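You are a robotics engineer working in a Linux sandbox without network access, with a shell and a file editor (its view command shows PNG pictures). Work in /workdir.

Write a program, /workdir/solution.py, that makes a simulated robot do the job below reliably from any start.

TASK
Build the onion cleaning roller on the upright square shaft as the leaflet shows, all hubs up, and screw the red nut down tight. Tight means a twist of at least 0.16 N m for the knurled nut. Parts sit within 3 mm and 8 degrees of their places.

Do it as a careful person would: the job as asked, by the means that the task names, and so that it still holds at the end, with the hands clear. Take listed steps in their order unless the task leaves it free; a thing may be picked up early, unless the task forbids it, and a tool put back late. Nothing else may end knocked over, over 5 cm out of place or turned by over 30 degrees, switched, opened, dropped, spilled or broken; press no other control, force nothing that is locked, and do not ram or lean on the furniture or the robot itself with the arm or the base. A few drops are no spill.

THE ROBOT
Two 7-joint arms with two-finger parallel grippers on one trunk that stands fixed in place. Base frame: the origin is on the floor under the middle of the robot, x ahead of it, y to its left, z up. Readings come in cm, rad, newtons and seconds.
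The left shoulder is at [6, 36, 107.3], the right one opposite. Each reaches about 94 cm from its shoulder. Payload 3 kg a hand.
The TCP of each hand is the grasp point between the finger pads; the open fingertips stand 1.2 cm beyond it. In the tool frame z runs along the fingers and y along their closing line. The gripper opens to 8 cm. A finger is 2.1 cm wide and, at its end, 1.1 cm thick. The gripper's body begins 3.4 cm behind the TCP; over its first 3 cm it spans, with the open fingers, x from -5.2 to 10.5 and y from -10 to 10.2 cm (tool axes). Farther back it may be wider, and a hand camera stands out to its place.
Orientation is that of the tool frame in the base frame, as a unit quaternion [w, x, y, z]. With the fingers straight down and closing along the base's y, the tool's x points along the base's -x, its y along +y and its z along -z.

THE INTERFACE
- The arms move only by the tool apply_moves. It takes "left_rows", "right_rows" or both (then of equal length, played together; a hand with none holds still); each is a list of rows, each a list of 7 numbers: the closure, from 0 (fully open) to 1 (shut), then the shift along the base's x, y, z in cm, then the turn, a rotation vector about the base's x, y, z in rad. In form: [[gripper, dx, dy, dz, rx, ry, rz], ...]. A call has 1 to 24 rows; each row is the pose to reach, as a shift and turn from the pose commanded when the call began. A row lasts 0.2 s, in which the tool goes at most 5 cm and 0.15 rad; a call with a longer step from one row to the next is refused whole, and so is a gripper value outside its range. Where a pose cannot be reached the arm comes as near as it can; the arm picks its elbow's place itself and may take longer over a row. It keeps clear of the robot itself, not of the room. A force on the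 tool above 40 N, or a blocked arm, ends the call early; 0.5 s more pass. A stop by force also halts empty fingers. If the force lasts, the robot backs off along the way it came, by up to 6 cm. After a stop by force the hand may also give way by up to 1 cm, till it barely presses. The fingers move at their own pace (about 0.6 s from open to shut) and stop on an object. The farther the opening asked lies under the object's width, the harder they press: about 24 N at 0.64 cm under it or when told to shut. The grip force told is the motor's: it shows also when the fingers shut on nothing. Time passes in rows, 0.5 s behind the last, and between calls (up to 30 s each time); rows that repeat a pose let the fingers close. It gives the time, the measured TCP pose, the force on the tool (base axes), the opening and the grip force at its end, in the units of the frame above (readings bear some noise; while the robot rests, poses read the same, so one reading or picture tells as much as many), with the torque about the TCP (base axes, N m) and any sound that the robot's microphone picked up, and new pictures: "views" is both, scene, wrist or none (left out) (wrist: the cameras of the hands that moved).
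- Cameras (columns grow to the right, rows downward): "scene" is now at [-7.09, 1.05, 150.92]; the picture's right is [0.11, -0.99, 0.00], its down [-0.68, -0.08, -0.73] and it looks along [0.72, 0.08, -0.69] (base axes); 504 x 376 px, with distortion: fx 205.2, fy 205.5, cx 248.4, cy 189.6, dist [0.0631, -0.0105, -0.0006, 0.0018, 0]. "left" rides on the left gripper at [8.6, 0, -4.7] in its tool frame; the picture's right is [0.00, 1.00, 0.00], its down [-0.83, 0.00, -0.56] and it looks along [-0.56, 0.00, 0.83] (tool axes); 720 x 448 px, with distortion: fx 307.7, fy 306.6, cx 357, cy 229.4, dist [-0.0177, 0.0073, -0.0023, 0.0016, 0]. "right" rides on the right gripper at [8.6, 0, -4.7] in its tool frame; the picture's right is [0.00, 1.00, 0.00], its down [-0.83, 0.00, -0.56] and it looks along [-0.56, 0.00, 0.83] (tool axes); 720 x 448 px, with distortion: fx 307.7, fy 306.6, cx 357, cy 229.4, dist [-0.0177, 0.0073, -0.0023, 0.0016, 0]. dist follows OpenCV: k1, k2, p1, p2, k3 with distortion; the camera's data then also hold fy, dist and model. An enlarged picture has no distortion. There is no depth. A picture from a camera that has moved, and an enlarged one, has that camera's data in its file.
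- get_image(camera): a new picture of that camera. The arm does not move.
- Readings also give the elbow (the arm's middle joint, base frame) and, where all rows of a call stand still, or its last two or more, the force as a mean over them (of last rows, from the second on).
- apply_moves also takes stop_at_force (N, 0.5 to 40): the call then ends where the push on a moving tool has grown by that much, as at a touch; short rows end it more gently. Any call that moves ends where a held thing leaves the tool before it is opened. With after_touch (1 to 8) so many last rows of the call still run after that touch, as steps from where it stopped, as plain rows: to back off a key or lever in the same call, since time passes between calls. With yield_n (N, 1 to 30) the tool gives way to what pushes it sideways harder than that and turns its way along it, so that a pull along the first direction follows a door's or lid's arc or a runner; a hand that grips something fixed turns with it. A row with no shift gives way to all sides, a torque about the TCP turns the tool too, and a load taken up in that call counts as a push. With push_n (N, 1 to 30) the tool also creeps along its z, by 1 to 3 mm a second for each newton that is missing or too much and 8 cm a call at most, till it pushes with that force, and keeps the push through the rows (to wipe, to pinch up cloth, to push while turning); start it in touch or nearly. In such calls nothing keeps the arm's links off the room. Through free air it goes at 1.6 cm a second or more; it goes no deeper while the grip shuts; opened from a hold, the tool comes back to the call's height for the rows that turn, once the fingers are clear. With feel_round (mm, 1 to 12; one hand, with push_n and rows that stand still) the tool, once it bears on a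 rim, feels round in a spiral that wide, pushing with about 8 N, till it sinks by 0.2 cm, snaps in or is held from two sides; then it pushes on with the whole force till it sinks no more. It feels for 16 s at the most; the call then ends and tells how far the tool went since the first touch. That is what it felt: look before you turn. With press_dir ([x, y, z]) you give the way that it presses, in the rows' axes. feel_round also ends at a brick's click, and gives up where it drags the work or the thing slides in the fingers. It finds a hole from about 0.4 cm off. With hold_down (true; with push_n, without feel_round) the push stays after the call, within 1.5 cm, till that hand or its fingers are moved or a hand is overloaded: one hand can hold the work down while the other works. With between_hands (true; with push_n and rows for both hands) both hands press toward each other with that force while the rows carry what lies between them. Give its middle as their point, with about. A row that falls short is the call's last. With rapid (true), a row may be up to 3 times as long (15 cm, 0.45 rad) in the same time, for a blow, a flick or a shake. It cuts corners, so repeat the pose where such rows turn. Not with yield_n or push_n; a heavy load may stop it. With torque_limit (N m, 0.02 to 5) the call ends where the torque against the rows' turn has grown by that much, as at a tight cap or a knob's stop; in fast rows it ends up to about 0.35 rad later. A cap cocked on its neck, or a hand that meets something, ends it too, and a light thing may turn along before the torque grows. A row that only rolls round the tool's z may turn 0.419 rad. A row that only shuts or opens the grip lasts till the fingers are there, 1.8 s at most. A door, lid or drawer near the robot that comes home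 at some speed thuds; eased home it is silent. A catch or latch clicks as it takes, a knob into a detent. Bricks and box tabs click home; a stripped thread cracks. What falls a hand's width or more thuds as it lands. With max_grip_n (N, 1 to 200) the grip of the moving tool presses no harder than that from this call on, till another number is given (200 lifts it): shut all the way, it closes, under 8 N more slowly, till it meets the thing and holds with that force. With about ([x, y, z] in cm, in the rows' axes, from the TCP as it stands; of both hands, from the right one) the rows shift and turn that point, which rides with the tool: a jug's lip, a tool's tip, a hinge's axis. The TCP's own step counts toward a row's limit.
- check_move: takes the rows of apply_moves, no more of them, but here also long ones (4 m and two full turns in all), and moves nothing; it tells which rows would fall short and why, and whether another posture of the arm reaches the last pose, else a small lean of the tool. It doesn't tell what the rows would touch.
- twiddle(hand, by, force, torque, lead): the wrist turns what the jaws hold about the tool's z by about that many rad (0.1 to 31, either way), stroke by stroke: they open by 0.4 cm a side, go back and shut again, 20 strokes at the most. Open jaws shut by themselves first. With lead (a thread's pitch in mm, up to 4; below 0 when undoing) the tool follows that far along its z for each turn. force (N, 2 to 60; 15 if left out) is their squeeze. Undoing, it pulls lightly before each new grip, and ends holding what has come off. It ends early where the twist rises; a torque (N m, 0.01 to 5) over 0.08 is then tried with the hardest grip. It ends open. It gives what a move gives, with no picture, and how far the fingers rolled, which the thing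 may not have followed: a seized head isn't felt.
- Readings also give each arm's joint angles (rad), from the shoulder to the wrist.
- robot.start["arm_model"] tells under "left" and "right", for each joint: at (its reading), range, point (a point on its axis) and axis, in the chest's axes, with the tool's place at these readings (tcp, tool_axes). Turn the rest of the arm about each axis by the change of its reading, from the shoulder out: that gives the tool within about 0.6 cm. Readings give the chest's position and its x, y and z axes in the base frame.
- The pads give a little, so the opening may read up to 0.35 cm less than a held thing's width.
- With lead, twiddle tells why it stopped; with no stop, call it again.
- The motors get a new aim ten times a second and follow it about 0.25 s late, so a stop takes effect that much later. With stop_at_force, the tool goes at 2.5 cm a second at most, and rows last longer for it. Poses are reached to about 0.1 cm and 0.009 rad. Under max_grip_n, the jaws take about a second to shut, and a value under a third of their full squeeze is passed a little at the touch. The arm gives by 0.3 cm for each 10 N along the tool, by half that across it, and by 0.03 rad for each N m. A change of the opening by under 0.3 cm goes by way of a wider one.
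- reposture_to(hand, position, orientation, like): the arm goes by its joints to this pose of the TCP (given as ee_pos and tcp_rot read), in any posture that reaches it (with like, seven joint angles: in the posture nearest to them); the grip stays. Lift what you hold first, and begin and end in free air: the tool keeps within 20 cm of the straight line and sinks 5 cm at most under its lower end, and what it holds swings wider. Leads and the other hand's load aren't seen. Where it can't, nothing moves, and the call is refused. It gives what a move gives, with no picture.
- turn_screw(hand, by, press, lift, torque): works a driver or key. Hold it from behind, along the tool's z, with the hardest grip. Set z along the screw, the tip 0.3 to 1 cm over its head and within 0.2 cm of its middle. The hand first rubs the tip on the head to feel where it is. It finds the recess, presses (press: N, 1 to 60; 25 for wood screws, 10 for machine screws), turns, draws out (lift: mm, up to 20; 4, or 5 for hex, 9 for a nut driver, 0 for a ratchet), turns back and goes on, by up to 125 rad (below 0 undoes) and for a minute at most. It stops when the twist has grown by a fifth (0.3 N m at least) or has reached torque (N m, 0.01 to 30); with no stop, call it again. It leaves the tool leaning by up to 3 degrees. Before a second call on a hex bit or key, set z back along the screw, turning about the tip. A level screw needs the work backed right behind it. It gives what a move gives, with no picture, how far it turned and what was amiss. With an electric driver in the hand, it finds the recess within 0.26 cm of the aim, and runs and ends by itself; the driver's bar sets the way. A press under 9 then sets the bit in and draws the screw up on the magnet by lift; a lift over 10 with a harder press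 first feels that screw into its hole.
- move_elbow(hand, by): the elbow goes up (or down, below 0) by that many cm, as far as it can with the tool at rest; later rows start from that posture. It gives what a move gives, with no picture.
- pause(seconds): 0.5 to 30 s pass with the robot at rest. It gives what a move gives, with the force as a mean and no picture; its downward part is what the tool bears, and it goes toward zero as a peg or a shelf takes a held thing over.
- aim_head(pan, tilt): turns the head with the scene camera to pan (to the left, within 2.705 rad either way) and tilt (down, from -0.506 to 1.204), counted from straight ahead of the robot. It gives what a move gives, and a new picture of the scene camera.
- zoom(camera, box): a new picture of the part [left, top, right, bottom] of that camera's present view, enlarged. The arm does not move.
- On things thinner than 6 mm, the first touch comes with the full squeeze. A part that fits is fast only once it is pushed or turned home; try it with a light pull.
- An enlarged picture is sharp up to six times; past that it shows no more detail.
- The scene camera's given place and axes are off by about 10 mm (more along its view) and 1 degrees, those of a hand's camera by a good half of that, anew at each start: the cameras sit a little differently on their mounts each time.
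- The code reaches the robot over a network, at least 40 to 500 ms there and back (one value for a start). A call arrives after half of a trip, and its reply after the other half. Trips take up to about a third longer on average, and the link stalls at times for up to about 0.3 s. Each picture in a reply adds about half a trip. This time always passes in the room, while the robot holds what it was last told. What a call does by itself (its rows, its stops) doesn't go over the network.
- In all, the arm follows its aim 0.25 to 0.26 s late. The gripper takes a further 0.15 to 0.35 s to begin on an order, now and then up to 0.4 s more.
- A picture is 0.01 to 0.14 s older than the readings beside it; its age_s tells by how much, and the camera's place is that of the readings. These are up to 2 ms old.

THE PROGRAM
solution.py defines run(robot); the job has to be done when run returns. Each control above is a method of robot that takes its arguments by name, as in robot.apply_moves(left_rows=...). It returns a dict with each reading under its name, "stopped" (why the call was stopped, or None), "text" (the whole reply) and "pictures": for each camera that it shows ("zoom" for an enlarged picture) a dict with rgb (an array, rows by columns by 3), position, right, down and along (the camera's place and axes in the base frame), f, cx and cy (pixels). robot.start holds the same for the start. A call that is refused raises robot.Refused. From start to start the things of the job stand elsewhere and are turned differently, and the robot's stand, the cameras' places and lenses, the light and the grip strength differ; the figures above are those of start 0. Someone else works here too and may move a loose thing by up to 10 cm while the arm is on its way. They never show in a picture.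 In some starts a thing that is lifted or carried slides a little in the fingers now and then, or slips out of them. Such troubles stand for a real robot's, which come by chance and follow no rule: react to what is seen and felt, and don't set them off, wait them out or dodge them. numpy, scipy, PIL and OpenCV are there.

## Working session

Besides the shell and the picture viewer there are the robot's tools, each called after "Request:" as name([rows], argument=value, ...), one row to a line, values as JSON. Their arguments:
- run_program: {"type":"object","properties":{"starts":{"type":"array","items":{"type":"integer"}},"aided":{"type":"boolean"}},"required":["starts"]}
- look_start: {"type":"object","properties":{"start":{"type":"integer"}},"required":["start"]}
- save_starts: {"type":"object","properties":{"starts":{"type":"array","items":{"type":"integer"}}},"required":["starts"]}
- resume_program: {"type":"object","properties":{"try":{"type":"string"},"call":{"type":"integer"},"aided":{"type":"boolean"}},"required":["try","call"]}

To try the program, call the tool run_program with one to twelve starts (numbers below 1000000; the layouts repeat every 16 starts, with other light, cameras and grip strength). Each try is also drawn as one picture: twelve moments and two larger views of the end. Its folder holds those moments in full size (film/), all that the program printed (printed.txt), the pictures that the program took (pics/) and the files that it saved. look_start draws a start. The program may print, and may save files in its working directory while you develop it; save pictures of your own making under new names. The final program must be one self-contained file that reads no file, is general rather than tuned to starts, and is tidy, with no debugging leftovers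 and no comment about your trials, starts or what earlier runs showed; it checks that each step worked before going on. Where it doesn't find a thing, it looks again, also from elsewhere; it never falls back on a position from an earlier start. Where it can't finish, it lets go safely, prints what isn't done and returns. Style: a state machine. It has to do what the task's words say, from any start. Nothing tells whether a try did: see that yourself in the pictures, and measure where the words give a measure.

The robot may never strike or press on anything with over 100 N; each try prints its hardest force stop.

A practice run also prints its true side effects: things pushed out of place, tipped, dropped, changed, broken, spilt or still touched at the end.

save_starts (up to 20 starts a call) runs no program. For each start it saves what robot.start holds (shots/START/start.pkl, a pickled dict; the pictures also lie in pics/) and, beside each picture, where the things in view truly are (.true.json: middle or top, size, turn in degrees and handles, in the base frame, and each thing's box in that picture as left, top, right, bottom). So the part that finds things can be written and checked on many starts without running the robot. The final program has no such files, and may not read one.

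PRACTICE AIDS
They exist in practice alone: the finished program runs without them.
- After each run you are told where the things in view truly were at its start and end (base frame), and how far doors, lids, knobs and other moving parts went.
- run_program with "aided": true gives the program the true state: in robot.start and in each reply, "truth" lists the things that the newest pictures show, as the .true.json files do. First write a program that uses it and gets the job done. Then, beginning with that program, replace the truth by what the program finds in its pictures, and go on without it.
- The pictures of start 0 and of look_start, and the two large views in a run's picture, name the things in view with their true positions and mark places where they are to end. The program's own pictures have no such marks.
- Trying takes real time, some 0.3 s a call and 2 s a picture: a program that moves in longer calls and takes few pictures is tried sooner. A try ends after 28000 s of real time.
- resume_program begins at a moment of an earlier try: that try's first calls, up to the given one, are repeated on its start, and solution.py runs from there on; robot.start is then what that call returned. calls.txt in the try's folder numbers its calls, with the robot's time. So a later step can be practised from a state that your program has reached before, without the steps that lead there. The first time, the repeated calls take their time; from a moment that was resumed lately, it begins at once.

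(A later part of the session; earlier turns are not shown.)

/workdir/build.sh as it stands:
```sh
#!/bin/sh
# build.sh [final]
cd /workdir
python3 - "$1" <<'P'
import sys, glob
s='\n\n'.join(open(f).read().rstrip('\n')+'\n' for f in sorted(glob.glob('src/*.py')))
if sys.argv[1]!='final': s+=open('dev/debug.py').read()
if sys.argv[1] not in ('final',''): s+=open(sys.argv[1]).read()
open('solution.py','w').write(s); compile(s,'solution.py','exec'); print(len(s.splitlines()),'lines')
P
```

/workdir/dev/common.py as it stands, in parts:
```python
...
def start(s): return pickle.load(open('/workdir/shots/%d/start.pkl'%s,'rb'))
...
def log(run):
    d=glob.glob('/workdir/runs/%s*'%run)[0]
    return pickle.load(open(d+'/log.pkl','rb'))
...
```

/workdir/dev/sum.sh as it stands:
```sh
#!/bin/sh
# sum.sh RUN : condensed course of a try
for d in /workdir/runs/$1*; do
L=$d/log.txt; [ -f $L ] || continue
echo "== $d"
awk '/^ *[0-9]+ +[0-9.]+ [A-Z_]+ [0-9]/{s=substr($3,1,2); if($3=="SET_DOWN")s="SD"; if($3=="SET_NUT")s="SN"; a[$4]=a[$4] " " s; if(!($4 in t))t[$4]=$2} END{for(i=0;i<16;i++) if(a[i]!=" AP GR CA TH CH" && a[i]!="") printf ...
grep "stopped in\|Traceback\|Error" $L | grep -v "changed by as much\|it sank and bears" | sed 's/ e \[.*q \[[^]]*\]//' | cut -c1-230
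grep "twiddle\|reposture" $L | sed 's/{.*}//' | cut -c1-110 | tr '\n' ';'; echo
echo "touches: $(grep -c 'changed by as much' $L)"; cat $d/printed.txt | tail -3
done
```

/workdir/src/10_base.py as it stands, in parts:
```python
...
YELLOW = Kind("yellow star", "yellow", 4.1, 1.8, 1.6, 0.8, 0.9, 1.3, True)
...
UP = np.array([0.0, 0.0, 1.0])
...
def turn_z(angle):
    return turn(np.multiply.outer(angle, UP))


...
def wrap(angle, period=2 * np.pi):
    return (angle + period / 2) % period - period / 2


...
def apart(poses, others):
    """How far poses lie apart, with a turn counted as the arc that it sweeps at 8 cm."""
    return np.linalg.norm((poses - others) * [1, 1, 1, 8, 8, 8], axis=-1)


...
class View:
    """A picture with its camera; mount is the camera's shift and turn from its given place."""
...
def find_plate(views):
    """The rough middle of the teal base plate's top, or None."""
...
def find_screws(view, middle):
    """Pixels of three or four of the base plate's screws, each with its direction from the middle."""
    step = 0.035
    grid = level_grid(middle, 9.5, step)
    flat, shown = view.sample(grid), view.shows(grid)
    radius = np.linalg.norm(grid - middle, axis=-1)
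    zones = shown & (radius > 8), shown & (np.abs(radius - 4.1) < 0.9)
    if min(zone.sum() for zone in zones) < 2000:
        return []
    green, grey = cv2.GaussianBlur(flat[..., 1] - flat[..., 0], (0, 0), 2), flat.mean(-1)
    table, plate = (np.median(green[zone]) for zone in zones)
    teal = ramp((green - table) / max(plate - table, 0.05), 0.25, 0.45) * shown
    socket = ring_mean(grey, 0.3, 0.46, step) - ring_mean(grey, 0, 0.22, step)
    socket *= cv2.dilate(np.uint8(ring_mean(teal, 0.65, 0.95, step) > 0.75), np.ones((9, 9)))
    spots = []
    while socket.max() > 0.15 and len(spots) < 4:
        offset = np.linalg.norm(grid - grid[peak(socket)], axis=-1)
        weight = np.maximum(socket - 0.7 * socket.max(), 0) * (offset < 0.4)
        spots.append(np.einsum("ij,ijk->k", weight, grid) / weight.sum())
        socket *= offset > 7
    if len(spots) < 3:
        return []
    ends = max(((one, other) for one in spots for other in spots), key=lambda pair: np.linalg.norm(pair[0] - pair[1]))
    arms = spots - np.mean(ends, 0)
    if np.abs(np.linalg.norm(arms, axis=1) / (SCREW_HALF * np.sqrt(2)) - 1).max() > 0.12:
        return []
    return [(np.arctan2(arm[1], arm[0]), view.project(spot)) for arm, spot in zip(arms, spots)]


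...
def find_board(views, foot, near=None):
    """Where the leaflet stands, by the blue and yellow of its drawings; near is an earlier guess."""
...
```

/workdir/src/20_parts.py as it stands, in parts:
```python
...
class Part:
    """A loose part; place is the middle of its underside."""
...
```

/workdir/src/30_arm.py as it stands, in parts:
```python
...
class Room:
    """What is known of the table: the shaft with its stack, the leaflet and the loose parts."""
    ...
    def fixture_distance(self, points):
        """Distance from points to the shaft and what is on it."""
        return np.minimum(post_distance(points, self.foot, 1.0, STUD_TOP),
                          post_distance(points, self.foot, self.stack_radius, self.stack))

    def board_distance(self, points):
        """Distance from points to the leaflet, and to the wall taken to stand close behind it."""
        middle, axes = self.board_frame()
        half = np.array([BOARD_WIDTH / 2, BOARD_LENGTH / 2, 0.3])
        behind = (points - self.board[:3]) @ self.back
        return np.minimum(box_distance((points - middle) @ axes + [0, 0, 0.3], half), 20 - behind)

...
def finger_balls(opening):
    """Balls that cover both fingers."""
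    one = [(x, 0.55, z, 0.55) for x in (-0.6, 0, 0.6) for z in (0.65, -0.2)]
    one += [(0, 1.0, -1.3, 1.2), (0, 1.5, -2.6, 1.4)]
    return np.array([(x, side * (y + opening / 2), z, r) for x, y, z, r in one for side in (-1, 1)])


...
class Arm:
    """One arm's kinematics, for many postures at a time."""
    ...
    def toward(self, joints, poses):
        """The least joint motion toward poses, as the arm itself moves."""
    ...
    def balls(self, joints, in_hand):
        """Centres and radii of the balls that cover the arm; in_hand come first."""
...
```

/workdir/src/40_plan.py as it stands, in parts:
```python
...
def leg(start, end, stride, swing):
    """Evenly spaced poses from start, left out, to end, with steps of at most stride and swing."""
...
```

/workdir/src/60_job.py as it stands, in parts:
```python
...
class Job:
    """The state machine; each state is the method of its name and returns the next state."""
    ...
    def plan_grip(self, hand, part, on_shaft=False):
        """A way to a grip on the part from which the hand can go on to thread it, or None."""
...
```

Request:
save_starts(starts=[16,17,18,19,20,21,22,23,24,25,26,27,28,29,30,31,46,47,62,78])

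```text
shots/16: start.pkl, pics/000_scene.true.json, pics/000_right.true.json, pics/000_left.true.json
shots/17: start.pkl, pics/000_scene.true.json, pics/000_right.true.json, pics/000_left.true.json
shots/18: start.pkl, pics/000_scene.true.json, pics/000_right.true.json, pics/000_left.true.json
shots/19: start.pkl, pics/000_scene.true.json, pics/000_right.true.json, pics/000_left.true.json
shots/20: start.pkl, pics/000_scene.true.json, pics/000_right.true.json, pics/000_left.true.json
shots/21: start.pkl, pics/000_scene.true.json, pics/000_right.true.json, pics/000_left.true.json
shots/22: start.pkl, pics/000_scene.true.json, pics/000_right.true.json, pics/000_left.true.json
shots/23: start.pkl, pics/000_scene.true.json, pics/000_right.true.json, pics/000_left.true.json
shots/24: start.pkl, pics/000_scene.true.json, pics/000_right.true.json, pics/000_left.true.json
shots/25: start.pkl, pics/000_scene.true.json, pics/000_right.true.json, pics/000_left.true.json
shots/26: start.pkl, pics/000_scene.true.json, pics/000_right.true.json, pics/000_left.true.json
shots/27: start.pkl, pics/000_scene.true.json, pics/000_right.true.json, pics/000_left.true.json
shots/28: start.pkl, pics/000_scene.true.json, pics/000_right.true.json, pics/000_left.true.json
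shots/29: start.pkl, pics/000_scene.true.json, pics/000_right.true.json, pics/000_left.true.json
shots/30: start.pkl, pics/000_scene.true.json, pics/000_right.true.json, pics/000_left.true.json
shots/31: start.pkl, pics/000_scene.true.json, pics/000_right.true.json, pics/000_left.true.json
shots/46: start.pkl, pics/000_scene.true.json, pics/000_right.true.json, pics/000_left.true.json
shots/47: start.pkl, pics/000_scene.true.json, pics/000_right.true.json, pics/000_left.true.json
shots/62: start.pkl, pics/000_scene.true.json, pics/000_right.true.json, pics/000_left.true.json
shots/78: start.pkl, pics/000_scene.true.json, pics/000_right.true.json, pics/000_left.true.json
```

```bash
cd /workdir/dev; cat > t25.py <<'E'
from common import *
L=pickle.load(open('/workdir/dev/layouts.pkl','rb'))
for s in map(int,sys.argv[1:]):
    st=start(s); views=[View(p) for p in st['pictures'].values()]
    P=find_plate(views); B=None if P is None else find_board(views,P-UP)
    P0,B0=L[s%16]
    print(s,P if P is None else P-P0,B if B is None else np.r_[B[:2]-B0[:2],wrap(B[3]-B0[3])],flush=True)
E
(OMP_NUM_THREADS=1 python3 t25.py 16 17 18 19 20 21 22 23 24 25 > /tmp/m1.txt 2>&1 & OMP_NUM_THREADS=1 python3 t25.py 26 27 28 29 30 31 46 47 62 78 > /tmp/m2.txt 2>&1; wait); cat /tmp/m1.txt /tmp/m2.txt; cd ..; ./build.sh
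```

```text
16 [ 0. -1.  2.] [-1.   -0.5  -0.03]
17 [0.5 0.  0. ] [ 1.    0.   -0.05]
18 [ 1. -1.  0.] [ 1.   -0.5  -0.03]
19 [ 0. -1.  2.] [-0.5 -1.   0. ]
20 [-0.5  0.5  0. ] [ 0.5   0.   -0.05]
21 [0. 1. 0.] [ 0.5   1.   -0.03]
22 [-0.5 -0.5  2. ] [-1.5 -1.   0. ]
23 [-1.5 -0.5  4. ] [-4.5   0.5  -0.03]
24 [ 0.  -1.5  2. ] [-2.   -1.5  -0.03]
25 [-2.  1.  2.] [ 0.    0.   -0.03]
26 [1.  0.5 0. ] [1.  0.5 0. ]
27 [-0.5  0.   2. ] [-3.    1.   -0.03]
28 [0.5 1.  0. ] [0.5 0.5 0. ]
29 [-0.5  0.   2. ] [0.5 0.  0. ]
30 [1.5 0.5 0. ] [ 1.5 -0.5  0. ]
31 [0. 0. 2.] [-0.5  0.   0. ]
46 [0.5 0.5 0. ] [0.5 0.  0. ]
47 [0. 0. 2.] [-0.5  0.5  0. ]
62 [0. 0. 0.] [0. 0. 0.]
78 [0. 0. 0.] [ 0.5 -0.5  0. ]
1558 lines
```

```bash
cd /workdir && sed -i 's/socket \*= offset > 7/socket *= offset > 6/; s/ - 1).max() > 0.12:/ - 1).max() > 0.18:/' src/10_base.py && ./build.sh
```

```text
1558 lines
```

Request:
run_program(starts=[14,23], aided=true)

```text
start 14: the program ran to its end; ended at 823 s after 249 calls; force stops 0; side effects: none; picture: runs/016_start14/film.png
truly, at the start (base frame, cm): ball bearing middle [62.8, -30.9, 74.6], turned -138.0 degrees; end flange middle [54.2, -25.4, 74.6], turned -162.0 degrees; blue star middle [77.7, -13.8, 74.9], turned -171.0 degrees; white spacer middle [54.5, -15.1, 74.5], turned 172.0 degrees; yellow star middle [90.2, -11.4, 74.9], turned -164.0 degrees; white spacer middle [48.1, -10.7, 74.5], turned 163.0 degrees; blue star middle [91.9, -25.3, 74.9], turned -162.0 degrees; white spacer middle [40.9, -8.5, 74.5], turned -168.0 degrees; yellow star middle [92.8, -43.6, 74.9], turned -179.0 degrees; white spacer middle [31.8, -10.9, 74.5], turned 169.0 degrees; blue star middle [80.9, -28.7, 74.9],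 turned 180.0 degrees; end flange middle [44.2, -27.2, 74.6], turned -161.0 degrees; ball bearing middle [44.0, -17.8, 74.6], turned -173.0 degrees; white spacer middle [37.4, -17.7, 74.5], turned 169.0 degrees; drive pulley middle [33.9, -38.4, 74.8], turned 167.0 degrees; knurled nut middle [36.0, -25.7, 74.8], turned -6.0 degrees
truly, at the end (base frame, cm): ball bearing middle [64.0, -17.5, 77.0], turned -115.0 degrees; end flange middle [64.0, -17.5, 78.2], turned -179.0 degrees; blue star middle [64.0, -17.5, 79.8], turned -180.0 degrees; white spacer middle [64.0, -17.5, 81.2], turned 172.0 degrees; yellow star middle [64.0, -17.5, 82.7], turned 180.0 degrees; white spacer middle [64.0, -17.5, 84.1], turned 163.0 degrees; blue star middle [90.5, -20.1, 74.9], turned 178.0 degrees; white spacer middle [64.1, -17.5, 87.0], turned -167.0 degrees; yellow star middle [91.4, -35.0, 74.9], turned -179.0 degrees; white spacer middle [31.8, -10.9, 74.5], turned 169.0 degrees; blue star middle [64.0, -17.5, 85.5], turned 180.0 degrees; end flange middle [44.2, -27.2, 74.6], turned -161.0 degrees; ball bearing middle [44.0, -17.8, 74.6], turned -173.0 degrees; white spacer middle [37.4, -17.7, 74.5], turned 169.0 degrees; drive pulley middle [33.9, -38.4, 74.8], turned 167.0 degrees; knurled nut middle [36.0, -25.7, 74.8], turned -6.0 degrees
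Not done: drag did not succeed. Still to fit: yellow star, white spacer, blue star, end flange, ball bearing, white spacer, drive pulley, knurled nut.
calls 249 sim 822.6 real 814 cpu 162

start 23: the program ran to its end; ended at 881 s after 288 calls; force stops 0; side effects: none; picture: runs/016_start23/film.png
truly, at the start (base frame, cm): ball bearing middle [71.2, -10.0, 74.6], turned -83.0 degrees; end flange middle [79.1, -4.5, 74.6], turned -93.0 degrees; blue star middle [62.0, 18.2, 74.9], turned -81.0 degrees; white spacer middle [65.2, -7.9, 74.5], turned -67.0 degrees; yellow star middle [62.3, 32.8, 74.9], turned -94.0 degrees; white spacer middle [59.2, -11.4, 74.5], turned -104.0 degrees; blue star middle [74.7, 31.5, 74.9], turned -65.0 degrees; white spacer middle [61.5, -19.3, 74.5], turned -79.0 degrees; yellow star middle [91.6, 33.1, 74.9], turned -70.0 degrees; white spacer middle [62.0, -24.6, 74.5], turned -89.0 degrees; blue star middle [81.0, 19.4, 74.9], turned -97.0 degrees; end flange middle [83.8, -17.1, 74.6], turned -82.0 degrees; ball bearing middle [70.2, -18.5, 74.6], turned -104.0 degrees; white spacer middle [74.3, -29.2, 74.5], turned -99.0 degrees; drive pulley middle [89.6, -27.3, 74.8], turned -70.0 degrees; knurled nut middle [80.4, -29.1, 74.8], turned 76.0 degrees
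truly, at the end (base frame, cm): ball bearing middle [67.5, 4.0, 77.0], turned -61.0 degrees; end flange middle [67.5, 4.0, 78.2], turned -90.0 degrees; blue star middle [67.5, 4.0, 79.8], turned -90.0 degrees; white spacer middle [67.5, 3.9, 81.2], turned -70.0 degrees; yellow star middle [67.5, 4.0, 82.7], turned -90.0 degrees; white spacer middle [67.5, 4.0, 84.1], turned -82.0 degrees; blue star middle [67.5, 4.0, 91.3], turned -90.0 degrees; white spacer middle [67.5, 4.0, 87.0], turned -56.0 degrees; yellow star middle [67.5, 4.0, 88.4], turned -90.0 degrees; white spacer middle [67.5, 4.0, 89.9], turned -69.0 degrees; blue star middle [67.5, 4.0, 85.5], turned -89.0 degrees; end flange middle [67.5, 4.0, 92.8], turned -92.0 degrees; ball bearing middle [67.5, 4.0, 94.1], turned -82.0 degrees; white spacer middle [67.5, 4.0, 95.2], turned -76.0 degrees; drive pulley middle [67.5, 4.0, 96.6], turned -90.0 degrees; knurled nut middle [67.5, 4.0, 98.2], turned 100.0 degrees
calls 288 sim 880.8 real 929 cpu 130
```

```bash
cd /workdir && dev/sum.sh 016; awk '/APPROACH 8/{f=1} f' runs/016_start14/log.txt | grep -v "None$" | sed 's/ e \[[^]]*\]//; s/stopped in row.*changed by.*/TOUCH/' | cut -c1-210 | uniq | head -120
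```

```text
== /workdir/runs/016_start14
0(0): FI SU AP GR CA TH CH | 2(134): AP GR AP AP AP GR CA TH CH | 4(246): AP AP DR AP GR CA TH CH | 5(347): AP AP GR CA TH CH | 8(470): AP AP DR DR AP AP DR AP AP DR AP AP DR AP AP DR AP AP DR AP AP DR AP AP AP | 
 246  810.4    move right 22 {} [88.08, -31.71, 92.2] stopped in row 18 (right hand): the arm was blocked; the commanded pose is now the measured one 
 153  437.3    reposture_to  None t: 437.3; 184  545.4    reposture_to  None t: 545.4; 216  683.7    reposture_to  None t: 683.7;
touches: 10
Not done: drag did not succeed. Still to fit: yellow star, white spacer, blue star, end flange, ball bearing, white spacer, drive pulley, knurled nut.
calls 249 sim 822.6 real 814 cpu 162
== /workdir/runs/016_start23
0(0): FI SU AP GR CA TH CH | 7(356): AP AP AP GR CA TH CH | 9(452): AP AP GR CA TH CH | 15(680): AP GR CA SN TI CH | 
 282  782.0    twiddle  None t: 782.0 | fingers rolled: 19.548 | strokes: 7; 283  846.5    twiddle  None t: 846.5 | fingers rolled: 15.533 | strokes: 6; 284  872.6    twiddle  the twist at the wrist rose to the torque asked for t: 872.6 | fingers rolled: 2.356 |;
touches: 1
calls 288 sim 880.8 real 929 cpu 130
 167  470.3 APPROACH 8 yellow star
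 168  475.8    move right 11 {} [43.99, -35.85, 116.79] F [0.6, -0.8, 0.4] w 4.33 q [-0.2  -0.58  0.16  2.37  0.09  1.34 -0.14]  
 168  475.8 APPROACH 8 yellow star
 168  475.8 DRAG 8 yellow star
 168  475.8    plan 11 / 150 (1.5, array([ 89.28, -40.71,  99.34,   2.45,   0.  ,   0.6 ]))
 169  481.9    move right 20 {} [83.38, -40.0, 106.09] F [-0.3, -0.1, -0.6] w 7.98 q [-0.1   0.61  0.18  1.32 -0.66  1.03 -1.81]  
 170  484.6    move right 9 {} [89.18, -40.66, 99.37] F [0.0, -0.8, -0.1] w 7.98 q [-0.13  0.81  0.18  1.21 -0.74  0.76 -2.03]  
 171  484.6   parts [('yellow', 92.8, -43.6, 0.92)] 0.2
 171  484.6   fit yellow star place [ 92.83 -43.6   74.04] moved [0.05 0.   0.  ] turn [0.   0.   1.04] score 0.81 1.9
 171  484.6 DRAG 8 yellow star
 171  484.6    plan 12 / 150 (1.5, array([ 87.68, -23.59,  99.34,   2.75,   0.  ,   0.6 ]))
 172  495.9    move right 14 {} [87.77, -23.69, 99.18] F [0.0, -0.1, 0.2] w 7.98 q [ 0.    0.78  0.26  1.29 -0.79  0.69 -2.09]  
 173  495.9   parts [('blue', 91.9, -25.3, 0.9)] 0.2
 173  495.9   fit blue star place [ 91.95 -25.28  74.04] moved [0.09 0.04 0.  ] turn [ 0.    0.   18.27] score 0.74 2.0
 173  495.9    plan 18 / 876 (0.82, array([ 81.62, -28.8 ,  76.05,   3.25,   0.  ,   0.3 ]))
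 173  495.9    plan 4 / 5 (0.12, array([ 63.91, -17.51,  96.89,   3.18,   0.  ,   0.3 ]))
 174  504.3    move right 12 {} [81.67, -28.83, 104.49] F [-1.0, -0.7, 0.7] w 7.98 q [-0.39  0.62  0.63  1.46 -0.45  0.89 -2.92]  
 175  509.2    move right 20 {'stop_at_force': 6} [81.7, -28.76, 94.52] F [0.1, 0.2, 0.2] w 7.98 q [-0.36  0.73  0.56  1.53 -0.54  0.71 -2.86]  
 176  514.0    move right 20 {'stop_at_force': 6} [81.55, -28.71, 84.43] F [-0.1, 0.3, -0.1] w 7.98 q [-0.3   0.89  0.47  1.52 -0.62  0.56 -2.8 ]  
 177  517.9    move right 15 {'stop_at_force': 6} [81.6, -28.75, 77.44] F [0.0, 0.1, 0.2] w 7.98 q [-0.26  1.02  0.41  1.46 -0.67  0.48 -2.77]  
 178  522.4    move right 18 {'stop_at_force': 6} [89.8, -28.76, 77.53] F [-0.5, -0.9, 0.7] w 7.98 q [-0.13  1.35  0.46  0.81 -0.57  0.77 -2.98]  
 179  525.2    move right 11 {'stop_at_force': 3} [89.59, -28.86, 76.64] F [-1.2, -0.7, 0.4] w 7.98 q [-0.14  1.36  0.46  0.82 -0.57  0.75 -2.97] TOUCH
 180  529.7    move right 18 {'push_n': 4, 'press_dir': [0, 0, -1]} [81.71, -28.86, 75.47] F [2.6, 0.9, 4.9] w 7.98 q [-0.24  1.06  0.39  1.43 -0.68  0.46 -2.77]  
 181  534.5    move right 20 {} [81.59, -28.83, 104.18] F [-0.3, 0.1, -0.8] w 7.98 q [-0.39  0.63  0.64  1.46 -0.45  0.9  -2.92]  
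 181  534.5 APPROACH 8 yellow star
 182  540.3    move right 20 {} [56.47, -33.53, 112.32] F [-0.3, 0.5, -0.1] w 7.98 q [-0.36 -0.14  0.41  2.08 -0.02  1.25 -0.99]  
 183  543.5    move right 12 {} [43.91, -36.06, 116.3] F [0.5, 0.0, -0.7] w 7.98 q [-0.49 -0.62  0.39  2.38  0.23  1.35 -0.17]  
 184  545.4    reposture_to {'hand': 'right', 'position': [43.985, -36.015, 116.40170523604732], 'orientation': [-0.000249933617171898, 0.024253131061300812, 0.9997058183119729, 3.1481126938979683e-07], 'like':
 184  545.4 APPROACH 8 yellow star
 184  545.4 DRAG 8 yellow star
 184  545.4    plan 14 / 150 (1.5, array([ 89.64, -40.38,  99.34,   2.35,   0.  ,   0.6 ]))
 185  551.6    move right 20 {} [83.71, -39.63, 105.93] F [0.1, -0.2, 0.1] w 7.98 q [ 0.03  0.66  0.03  1.23 -0.56  1.1  -1.77]  
 186  554.3    move right 9 {} [89.52, -40.59, 99.48] F [-0.8, 0.5, 0.5] w 7.98 q [-0.03  0.84  0.05  1.15 -0.64  0.81 -1.98]  
 187  554.3   parts [('yellow', 92.8, -43.8, 0.92)] 0.2
 187  554.3   fit yellow star place [ 92.83 -43.62  74.04] moved [0.   0.14 0.  ] turn [0.   0.   0.84] score 0.82 2.0
 187  554.3    plan 1 / 876 (0.08, array([ 90.48, -30.89,  76.09,   3.25,   0.  ,   0.4 ]))
 187  554.3    plan 1 / 876 (0.35, array([ 91.39, -27.76,  76.09,   3.45,   0.  ,   0.4 ]))
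 187  554.3    plan 2 / 876 (0.44, array([ 91.3 , -30.76,  76.09,   3.45,   0.  ,   0.4 ]))
 188  566.7    move right 15 {} [90.49, -30.88, 104.46] F [-0.3, -0.5, -0.7] w 7.98 q [-0.19  0.9   0.46  0.96 -0.4   0.95 -3.04]  
 189  571.5    move right 20 {'stop_at_force': 6} [90.49, -30.87, 94.49] F [0.2, -1.0, 0.8] w 7.98 q [-0.2   0.99  0.43  1.07 -0.44  0.76 -3.01]  
 190  576.4    move right 20 {'stop_at_force': 6} [90.46, -30.92, 84.62] F [-0.8, 0.1, -0.1] w 7.98 q [-0.17  1.14  0.39  1.04 -0.48  0.63 -2.99]  
 191  580.2    move right 15 {'stop_at_force': 6} [90.46, -30.87, 77.6] F [0.3, 0.1, 0.9] w 7.98 q [-0.14  1.3   0.36  0.93 -0.49  0.58 -3.  ]  
 192  583.6    move right 12 {'stop_at_force': 6} [92.07, -35.58, 77.61] F [0.6, 0.5, -0.1] w 7.98 q [-0.17  1.42  0.39  0.7  -0.45  0.68 -3.13]  
 193  586.1    move right 12 {'stop_at_force': 3} [92.13, -35.6, 76.8] F [0.3, 0.5, -0.2] w 7.98 q [-0.15  1.46  0.39  0.63 -0.44  0.71 -3.14] TOUCH
 194  589.2    move right 11 {'push_n': 4, 'press_dir': [0, 0, -1]} [90.58, -30.99, 76.23] F [0.6, -0.9, 4.0] w 7.95 q [-0.14  1.34  0.36  0.89 -0.48  0.57 -3.  ]  
 195  593.9    move right 19 {} [90.48, -30.9, 104.13] F [-0.2, 0.3, -0.4] w 7.97 q [-0.19  0.91  0.46  0.95 -0.41  0.96 -3.05]  
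 195  593.9 APPROACH 8 yellow star
 196  599.8    move right 20 {} [60.62, -34.05, 111.96] F [-0.3, 1.0, -0.2] w 7.97 q [-0.12  0.    0.19  1.93 -0.13  1.28 -1.02]  
 197  603.2    move right 13 {} [44.01, -35.78, 116.31] F [0.4, 0.1, 0.6] w 7.97 q [-0.23 -0.58  0.19  2.38  0.1   1.33 -0.05]  
 197  603.2 APPROACH 8 yellow star
 197  603.2 DRAG 8 yellow star
 197  603.2    plan 15 / 150 (1.5, array([ 88.16, -35.76,  99.34,   2.35,   0.  ,   0.6 ]))
 198  609.6    move right 20 {} [82.25, -35.66, 106.15] F [-0.5, 0.8, 0.2] w 7.97 q [-0.05  0.62  0.23  1.29 -0.69  1.15 -1.66]  
 199  612.3    move right 9 {} [88.15, -35.77, 99.37] F [1.2, -1.2, 0.2] w 7.97 q [-0.07  0.8   0.21  1.21 -0.81  0.87 -1.85]  
 200  612.3   parts [('yellow', 92.9, -43.5, 0.93)] 0.3
 200  612.3 APPROACH 8 yellow star
 201  618.8    move right 20 {} [55.37, -36.07, 113.31] F [0.1, 0.1, 0.3] w 7.97 q [-0.16 -0.12  0.18  2.02 -0.06  1.37 -0.55]  
 202  621.4    move right 9 {} [44.06, -36.14, 116.37] F [0.7, -0.3, 0.8] w 7.97 q [-0.24 -0.58  0.19  2.38  0.11  1.33 -0.06]  
 202  621.4 APPROACH 8 yellow star
 202  621.4 DRAG 8 yellow star
 202  621.4    plan 11 / 150 (1.5, array([ 89.67, -40.3 ,  99.34,   2.35,   0.  ,   0.6 ]))
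 203  627.8    move right 20 {} [83.5, -39.44, 105.95] F [-0.5, 0.8, 0.4] w 7.97 q [-0.1   0.66  0.22  1.24 -0.69  1.13 -1.72]  
 204  630.5    move right 9 {} [89.85, -40.24, 99.41] F [0.0, 0.3, -0.2] w 7.97 q [-0.12  0.87  0.21  1.11 -0.78  0.87 -1.94]  
 205  630.5   parts [('yellow', 92.9, -43.7, 0.93)] 0.3
 205  630.5   fit yellow star place [ 92.85 -43.61  74.04] moved [-0.03  0.06  0.  ] turn [0.   0.   1.05] score 0.81 2.2
 205  630.5    plan 1 / 876 (0.02, array([ 90.46, -30.89,  76.09,   3.25,   0.  ,   0.4 ]))
 205  630.5    plan 1 / 876 (0.29, array([ 91.36, -27.76,  76.09,   3.45,   0.  ,   0.4 ]))
 205  630.5    plan 2 / 876 (0.41, array([ 91.28, -30.76,  76.09,   3.45,   0.  ,   0.4 ]))
 206  645.3    move right 15 {} [90.35, -31.0, 104.34] F [0.2, -0.4, -0.3] w 7.97 q [-0.26  0.93  0.59  0.97 -0.53  0.96 -3.  ]  
 207  650.1    move right 20 {'stop_at_force': 6} [90.44, -31.06, 94.51] F [0.0, 0.1, -0.3] w 7.97 q [-0.29  1.02  0.59  1.07 -0.62  0.79 -2.95]  
 208  655.0    move right 20 {'stop_at_force': 6} [90.53, -30.95, 84.5] F [-0.6, -0.6, 0.1] w 7.97 q [-0.25  1.18  0.53  1.02 -0.66  0.67 -2.93]  
 209  658.8    move right 15 {'stop_at_force': 6} [90.47, -30.86, 77.63] F [0.4, 1.2, 0.1] w 7.97 q [-0.21  1.33  0.49  0.91 -0.67  0.61 -2.94]  
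 210  662.1    move right 12 {'stop_at_force': 6} [91.95, -35.52, 77.55] F [1.0, -0.5, 0.2] w 7.97 q [-0.22  1.43  0.52  0.72 -0.62  0.69 -3.08]  
 211  664.6    move right 11 {'stop_at_force': 3} [92.02, -35.6, 76.89] F [0.3, 1.8, 0.5] w 7.97 q [-0.21  1.46  0.52  0.67 -0.61  0.71 -3.09] TOUCH
 212  667.9    move right 12 {'push_n': 4, 'press_dir': [0, 0, -1]} [90.49, -31.01, 75.51] F [0.8, -3.3, 5.1] w 7.94 q [-0.19  1.39  0.48  0.85 -0.65  0.6  -2.96]  
 213  672.7    move right 20 {} [90.43, -30.76, 104.06] F [0.0, -0.6, 0.5] w 7.98 q [-0.26  0.94  0.6   0.95 -0.54  0.98 -3.  ]  
 213  672.7 APPROACH 8 yellow star
 214  678.6    move right 20 {} [60.59, -34.21, 111.92] F [0.4, -0.5, -0.3] w 7.98 q [-0.27  0.    0.35  1.93 -0.13  1.27 -1.01]  
 215  682.0    move right 13 {} [43.89, -35.78, 116.12] F [0.6, -0.1, -0.2] w 7.98 q [-0.41 -0.61  0.34  2.39  0.19  1.34 -0.13]  
 216  683.7    reposture_to {'hand': 'right', 'position': [43.98, -35.945, 116.35670523604733], 'orientation': [-0.0002501189732666656, 0.02271216021279233, 0.9997419831331646, -0.00024975975390323455], 'like':
 216  683.7 APPROACH 8 yellow star
 216  683.7 DRAG 8 yellow star
 216  683.7    plan 18 / 150 (1.37, array([ 88.11, -35.78,  99.34,   2.35,   0.  ,   0.6 ]))
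 217  690.2    move right 20 {} [82.41, -35.8, 106.09] F [-0.1, 1.0, -0.3] w 7.98 q [ 0.07  0.61  0.04  1.3  -0.58  1.1  -1.71]  
 218  692.8    move right 9 {} [87.91, -35.86, 99.48] F [0.3, -0.7, -0.1] w 7.98 q [ 0.03  0.78  0.05  1.24 -0.67  0.82 -1.9 ]  
 219  692.8   parts [('yellow', 92.8, -43.5, 0.93)] 0.2
 219  692.8 APPROACH 8 yellow star
 220  699.1    move right 20 {} [55.46, -35.87, 113.26] F [0.3, -0.3, 0.1] w 7.98 q [ 0.06 -0.12 -0.02  2.02 -0.09  1.37 -0.52]  
 221  701.8    move right 9 {} [44.07, -36.11, 116.24] F [0.8, 0.2, 0.7] w 7.98 q [-0.02 -0.57  0.01  2.39  0.01  1.32  0.03]  
 221  701.8 APPROACH 8 yellow star
 221  701.8 DRAG 8 yellow star
 221  701.8    plan 15 / 150 (1.36, array([ 89.62, -40.32,  99.34,   2.36,   0.  ,   0.6 ]))
 222  707.8    move right 20 {} [83.81, -39.63, 106.09] F [0.1, 0.3, -0.3] w 7.98 q [ 0.03  0.65  0.02  1.24 -0.56  1.09 -1.77]  
 223  710.4    move right 9 {} [89.68, -40.12, 99.33] F [1.1, -0.5, 0.4] w 7.98 q [-0.02  0.85  0.04  1.13 -0.63  0.81 -1.99]  
 224  710.4   parts [('yellow', 92.8, -43.7, 0.93)] 0.2
 224  710.4   fit yellow star place [ 92.83 -43.61  74.04] moved [0.01 0.08 0.  ] turn [0.   0.   0.99] score 0.81 1.9
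 224  710.4    plan 1 / 876 (0.15, array([ 90.44, -30.89,  76.09,   3.26,   0.  ,   0.4 ]))
 224  710.4    plan 1 / 876 (0.38, array([ 91.34, -27.76,  76.09,   3.46,   0.  ,   0.4 ]))
 224  710.4    plan 2 / 876 (0.4, array([ 91.26, -30.76,  76.09,   3.46,   0.  ,   0.4 ]))
 225  722.0    move right 15 {} [90.46, -30.87, 104.46] F [0.2, 0.5, 0.0] w 7.98 q [-0.19  0.9   0.46  0.97 -0.4   0.94 -3.05]  
 226  726.9    move right 20 {'stop_at_force': 6} [90.57, -30.86, 94.45] F [0.3, -0.2, -0.2] w 7.98 q [-0.2   0.98  0.42  1.07 -0.44  0.75 -3.01]  
 227  731.7    move right 20 {'stop_at_force': 6} [90.4, -30.79, 84.44] F [0.4, -0.3, 0.1] w 7.98 q [-0.17  1.14  0.38  1.05 -0.47  0.62 -2.99]  
 228  735.8    move right 15 {'stop_at_force': 6} [90.47, -30.87, 77.59] F [-0.2, 0.9, -0.7] w 7.98 q [-0.14  1.29  0.36  0.93 -0.48  0.57 -3.  ]  
 229  739.0    move right 12 {'stop_at_force': 6} [91.9, -35.77, 77.59] F [0.7, 0.3, 0.4] w 7.98 q [-0.18  1.39  0.39  0.75 -0.45  0.65 -3.13]  
 230  741.6    move right 11 {'stop_at_force': 3} [92.04, -35.57, 76.6] F [0.9, 3.1, -0.2] w 7.98 q [-0.15  1.45  0.38  0.66 -0.44  0.69 -3.14] TOUCH
 231  745.1    move right 12 {'push_n': 4, 'press_dir': [0, 0, -1]} [90.53, -30.92, 76.21] F [-0.4, 0.0, 5.3] w 7.98 q [-0.13  1.33  0.35  0.89 -0.49  0.58 -3.  ]  
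 232  749.8    move right 19 {} [90.31, -30.78, 104.17] F [-0.7, 0.5, 0.8] w 7.98 q [-0.21  0.9   0.47  0.98 -0.4   0.94 -3.05]  
 232  749.8 APPROACH 8 yellow star
 233  755.6    move right 20 {} [60.53, -34.1, 112.05] F [-0.1, 0.2, 0.0] w 7.98 q [-0.12 -0.    0.2   1.93 -0.13  1.28 -1.02]  
 234  759.0    move right 13 {} [43.92, -35.97, 116.55] F [0.6, 0.3, -0.1] w 7.98 q [-0.23 -0.58  0.19  2.38  0.1   1.33 -0.06]  
 234  759.0 APPROACH 8 yellow star
 234  759.0 DRAG 8 yellow star
 234  759.0    plan 15 / 150 (1.5, array([ 88.14, -35.7 ,  99.34,   2.36,   0.  ,   0.6 ]))
 235  765.0    move right 20 {} [82.51, -35.79, 106.08] F [0.3, 0.3, 0.7] w 7.98 q [-0.06  0.63  0.23  1.29 -0.69  1.14 -1.67]  
 236  767.6    move right 9 {} [88.29, -35.7, 99.24] F [0.1, 0.5, -0.3] w 7.98 q [-0.07  0.81  0.22  1.2  -0.81  0.87 -1.86]  
 237  767.6   parts [('yellow', 91.8, -40.0, 0.92)] 0.3
 237  767.6   fit yellow star place [ 91.72 -39.97  74.04] moved [-0.08 -0.01  0.  ] turn [0.   0.   1.27] score 0.81 2.4
 237  767.6    plan 2 / 876 (0.68, array([ 90.63, -27.  ,  76.09,   3.26,   0.  ,   0.4 ]))
 238  777.5    move right 15 {} [90.66, -27.02, 104.45] F [-0.5, 0.5, -0.6] w 7.98 q [-0.2   0.97  0.62  0.89 -0.58  1.01 -2.96]  
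 239  782.3    move right 20 {'stop_at_force': 6} [90.66, -26.99, 94.37] F [-0.3, -0.4, 0.0] w 7.98 q [-0.21  1.05  0.57  1.01 -0.62  0.82 -2.91]  
```

```bash
cd /workdir && awk '$1>=240' runs/016_start14/log.txt | grep -v "None$" | sed 's/ e \[[^]]*\]//; s/stopped in row.*changed by.*/TOUCH/' | cut -c1-250; sed -n '245,249p' runs/016_start14/calls.txt | cut -c1-300; ls runs/016_start14/film; cd dev; cat > t26.py <<'E'
from common import *
L=pickle.load(open('/workdir/dev/layouts.pkl','rb'))
e=[e for e in log('016_start14') if 'board' in e][-1]
print(e['board'],L[14][1],e['foot'],e['stack'],e['stack_radius'])
room=Room(e['foot'],e['board']); room.stack=e['stack']; room.stack_radius=4.1
arm=Arm(start(14),'right')
import re
for l in open('/workdir/runs/016_start14/log.txt'):
    m=re.match(r' *(\d+) .* move right.* q \[([^]]*)\]',l)
    if m and int(m[1])>=240:
        J=np.array(m[2].split(),float)[None]; c,rad=arm.balls(J,finger_balls(4.6)); c=c[0]
        B=room.board_distance(c)-rad; F=room.fixture_distance(c)-rad
        print(m[1],'board %.1f(%d) fix %.1f(%d)'%(B.min(),B.argmin(),F.min(),F.argmin()),c[F.argmin()],c[B.argmin()])
E
python3 t26.py
```

```text
 240  787.2    move right 20 {'stop_at_force': 6} [90.53, -27.01, 84.5] F [0.7, -0.4, -1.0] w 7.98 q [-0.18  1.19  0.51  0.99 -0.65  0.69 -2.89]  
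 241  791.1    move right 15 {'stop_at_force': 6} [90.56, -27.06, 77.52] F [0.9, -0.6, -0.5] w 7.98 q [-0.14  1.35  0.48  0.86 -0.66  0.64 -2.91]  
 242  794.1    move right 11 {'stop_at_force': 6} [90.76, -32.05, 77.55] F [-0.6, -0.7, -0.1] w 7.98 q [-0.22  1.35  0.49  0.88 -0.64  0.63 -2.98]  
 243  797.3    move right 11 {'stop_at_force': 3} [90.91, -32.01, 76.31] F [-0.5, -0.1, 0.6] w 7.98 q [-0.2   1.39  0.49  0.83 -0.64  0.63 -3.  ] TOUCH
 244  800.6    move right 12 {'push_n': 4, 'press_dir': [0, 0, -1]} [90.68, -27.02, 76.28] F [-0.2, -0.6, 4.2] w 7.99 q [-0.12  1.39  0.47  0.81 -0.65  0.64 -2.92]  
 245  805.2    move right 19 {} [90.61, -26.81, 104.26] F [0.1, 0.6, 0.4] w 7.98 q [-0.18  0.96  0.58  0.9  -0.54  0.99 -2.96]  
 245  805.2 APPROACH 8 yellow star
 245  805.2    plan 2 / 4 (1.5, array([ 63.78, -17.27,  97.03,   2.33,   0.  ,   0.75]))
 246  810.4    move right 22 {} [88.08, -31.71, 92.2] F [-0.4, 0.4, -0.1] w 4.57 q [ 0.09  0.88  0.05  1.26 -0.99  0.74 -1.57] stopped in row 18 (right hand): the arm was blocked; the commanded pose is now the measured one 
 246  810.4 APPROACH 8 yellow star
 247  816.4    move right 20 {} [60.5, -34.4, 111.97] F [1.0, -0.5, -0.1] w 4.57 q [ 0.04  0.09  0.06  1.81 -0.2   1.46 -0.7 ]  
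 248  819.7    move right 12 {} [44.1, -36.06, 116.34] F [0.0, 1.1, -0.2] w 4.57 q [-0.06 -0.56  0.05  2.38  0.02  1.33  0.02]  
 248  819.7 APPROACH 8 yellow star
 249  822.6    move right 4 {} [44.0, -36.03, 116.43] F [-0.9, -0.4, 0.2] w 4.57 q [-0.06 -0.57  0.04  2.38  0.03  1.33  0.02]  
245 805.2 s apply_moves
246 810.4 s apply_moves
247 816.4 s apply_moves
248 819.7 s apply_moves
249 822.6 s apply_moves
00_0s.png
01_31s.png
02_77s.png
03_107s.png
04_142s.png
05_190s.png
06_262s.png
07_336s.png
08_418s.png
09_523s.png
10_690s.png
11_823s.png
[ 65.75 -37.25  74.04   4.62] [ 65.5  -37.    74.     4.63] [ 64.   -17.51  74.04] 13.600000000000001 4.1
240 board 5.2(65) fix 2.4(58) [ 67.5  -23.21 101.87] [ 38.36 -43.12 109.65]
241 board 4.0(65) fix 1.7(58) [ 67.76 -23.06  95.11] [ 38.52 -42.11 104.39]
242 board 1.8(40) fix 5.7(57) [ 73.04 -28.45  92.47] [ 89.55 -41.02  81.91]
243 board 2.0(40) fix 4.8(58) [ 68.5  -26.84  93.87] [ 89.85 -40.41  80.93]
244 board 3.9(65) fix 1.4(58) [ 67.88 -22.65  93.89] [ 38.48 -41.54 103.09]
245 board 6.0(65) fix 17.1(57) [ 72.76 -22.84 119.59] [ 37.14 -42.17 117.09]
246 board 9.2(65) fix 2.0(57) [ 68.04 -24.05 102.26] [ 36.19 -38.88 120.87]
247 board 5.3(65) fix 17.9(45) [ 63.13 -29.94 115.14] [ 17.62 -41.03 138.01]
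248 board 3.4(65) fix 28.5(1) [ 44.81 -33.26 115.51] [ -3.86 -41.   138.62]
249 board 3.3(65) fix 28.9(1) [ 44.76 -33.44 115.95] [ -4.22 -41.06 138.49]
```

```bash
cd /workdir/dev; cat >> t26.py <<'E'
class R: pass
r=R(); r.start=start(14); job=Job(r); job.room=room; job.step=8; h=job.hands[1]
h.joints=np.array([-0.18,0.96,0.58,0.9,-0.54,0.99,-2.96]); h.pose=np.array([90.63,-27,104.3,3.26,0,.4])
p=Part(YELLOW,np.array([91.5,-35.,74.04]),axes=turn_z(np.radians(1))); room.parts=[p]
way=job.plan_grip(h,p); print(np.array(way))
J=h.joints[None]; last=h.pose; k=0
for w in way:
    if apart(w,last)<.05: continue
    for st in leg(last,w,4,.135):
        J=arm.toward(arm.toward(J,st[None]),st[None]); k+=1; c,rad=arm.balls(J,finger_balls(4.6)); c=c[0]
        B=room.board_distance(c)-rad; F=room.fixture_distance(c)-rad
        print(k,st,J[0],'board %.1f(%d) fix %.1f(%d)'%(B.min(),B.argmin(),F.min(),F.argmin()),c[F.argmin()],F[55:62])
    last=w
E
python3 t26.py | tail -28
```

```text
245 board 6.0(65) fix 17.1(57) [ 72.76 -22.84 119.59] [ 37.14 -42.17 117.09]
246 board 9.2(65) fix 2.0(57) [ 68.04 -24.05 102.26] [ 36.19 -38.88 120.87]
247 board 5.3(65) fix 17.9(45) [ 63.13 -29.94 115.14] [ 17.62 -41.03 138.01]
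248 board 3.4(65) fix 28.5(1) [ 44.81 -33.26 115.51] [ -3.86 -41.   138.62]
249 board 3.3(65) fix 28.9(1) [ 44.76 -33.44 115.95] [ -4.22 -41.06 138.49]
[[ 90.63 -27.   104.44   3.26   0.     0.4 ]
 [ 87.88 -31.41 104.44   2.36   0.     0.75]
 [ 87.88 -31.41  81.76   2.36   0.     0.75]
 [ 91.27 -34.77  76.63   2.36   0.     0.75]]
1 [ 90.63 -27.   104.44   3.26   0.     0.4 ] [-0.18  0.96  0.58  0.9  -0.54  1.   -2.97] board 5.8(65) fix 17.3(57) [ 72.82 -23.21 119.62] [20.97 18.78 17.26 18.07 18.67 19.6  20.64]
2 [ 90.36 -27.44 104.44   3.17   0.     0.43] [-0.2   0.91  0.55  1.   -0.56  0.92 -2.84] board 5.1(65) fix 16.2(57) [ 71.88 -23.38 118.73] [20.34 17.92 16.17 17.28 18.17 19.38 20.68]
3 [ 90.08 -27.88 104.44   3.08   0.     0.47] [-0.2   0.86  0.51  1.08 -0.59  0.85 -2.72] board 4.8(65) fix 15.1(57) [ 71.04 -23.49 117.86] [19.76 17.1  15.14 16.46 17.59 19.03 20.55]
4 [ 89.81 -28.32 104.44   2.99   0.     0.51] [-0.19  0.82  0.47  1.14 -0.63  0.81 -2.59] board 4.8(65) fix 14.2(57) [ 70.28 -23.57 117.02] [19.24 16.36 14.17 15.65 16.99 18.63 20.33]
5 [ 89.53 -28.76 104.44   2.9    0.     0.54] [-0.17  0.79  0.42  1.18 -0.67  0.77 -2.46] board 5.0(65) fix 13.3(57) [ 69.63 -23.62 116.25] [18.78 15.7  13.29 14.88 16.4  18.21 20.05]
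6 [ 89.26 -29.21 104.44   2.81   0.     0.57] [-0.14  0.76  0.37  1.22 -0.71  0.75 -2.32] board 5.4(65) fix 12.5(57) [ 69.07 -23.63 115.56] [18.4  15.13 12.51 14.18 15.85 17.79 19.75]
7 [ 88.98 -29.65 104.44   2.72   0.     0.61] [-0.1   0.74  0.31  1.24 -0.75  0.75 -2.19] board 5.9(65) fix 11.9(57) [ 68.63 -23.58 114.97] [18.06 14.64 11.85 13.55 15.34 17.38 19.44]
8 [ 88.71 -30.09 104.44   2.63   0.     0.65] [-0.06  0.73  0.26  1.26 -0.8   0.76 -2.06] board 6.5(65) fix 11.3(57) [ 68.29 -23.44 114.5 ] [17.77 14.22 11.3  13.   14.87 17.   19.12]
9 [ 88.43 -30.53 104.44   2.54   0.     0.68] [-0.02  0.72  0.21  1.26 -0.84  0.79 -1.94] board 7.1(65) fix 10.8(57) [ 68.08 -23.18 114.12] [17.48 13.86 10.82 12.51 14.43 16.61 18.77]
10 [ 88.16 -30.97 104.44   2.45   0.     0.72] [ 0.02  0.72  0.17  1.26 -0.88  0.83 -1.83] board 7.8(65) fix 10.4(57) [ 67.98 -22.79 113.82] [17.21 13.52 10.41 12.05 14.   16.2  18.39]
11 [ 87.88 -31.41 104.44   2.36   0.     0.75] [ 0.06  0.72  0.13  1.24 -0.91  0.88 -1.73] board 8.5(65) fix 10.0(57) [ 68.02 -22.25 113.58] [16.92 13.19 10.04 11.61 13.55 15.75 17.94]
12 [ 87.88 -31.41 100.66   2.36   0.     0.75] [ 0.06  0.76  0.11  1.27 -0.94  0.84 -1.68] board 8.6(65) fix 7.0(57) [ 67.9  -22.81 110.09] [14.16 10.29  6.97  8.67 10.85 13.26 15.64]
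13 [ 87.88 -31.41  96.88   2.36   0.     0.75] [ 0.07  0.8   0.09  1.28 -0.97  0.79 -1.62] board 8.8(65) fix 4.2(57) [ 67.82 -23.34 106.6 ] [11.64  7.67  4.22  5.91  8.27 10.85 13.37]
14 [ 87.88 -31.41  93.1    2.36   0.     0.75] [ 0.08  0.86  0.07  1.28 -1.    0.75 -1.57] board 9.0(65) fix 2.1(57) [ 67.77 -23.84 103.12] [ 9.49  5.54  2.12  3.52  5.93  8.58 11.17]
15 [ 87.88 -31.41  89.32   2.36   0.     0.75] [ 0.09  0.92  0.05  1.26 -1.03  0.72 -1.53] board 9.3(65) fix 1.3(57) [ 67.75 -24.3   99.63] [7.88 4.2  1.29 2.   4.09 6.62 9.15]
16 [ 87.88 -31.41  85.54   2.36   0.     0.75] [ 0.1   0.99  0.03  1.23 -1.05  0.69 -1.48] board 8.7(40) fix 1.6(57) [ 67.75 -24.71  96.12] [7.03 4.01 1.62 1.98 3.23 5.23 7.47]
17 [ 87.88 -31.41  81.76   2.36   0.     0.75] [ 0.11  1.07  0.01  1.18 -1.07  0.67 -1.45] board 6.8(40) fix 1.1(57) [ 67.76 -25.06  92.57] [7.05 4.27 1.07 2.31 3.38 4.78 6.4 ]
18 [ 89.58 -33.09  79.19   2.36   0.     0.75] [ 0.08  1.19  0.02  1.03 -1.05  0.67 -1.5 ] board 4.2(40) fix 1.0(57) [ 69.44 -26.22  89.66] [8.01 4.18 0.99 1.51 3.52 4.92 6.11]
19 [ 91.27 -34.77  76.63   2.36   0.     0.75] [ 0.06  1.35  0.04  0.81 -1.01  0.69 -1.59] board 1.6(40) fix 1.0(58) [ 66.01 -26.35  87.98] [8.38 4.94 2.32 0.97 1.73 3.43 5.42]
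```

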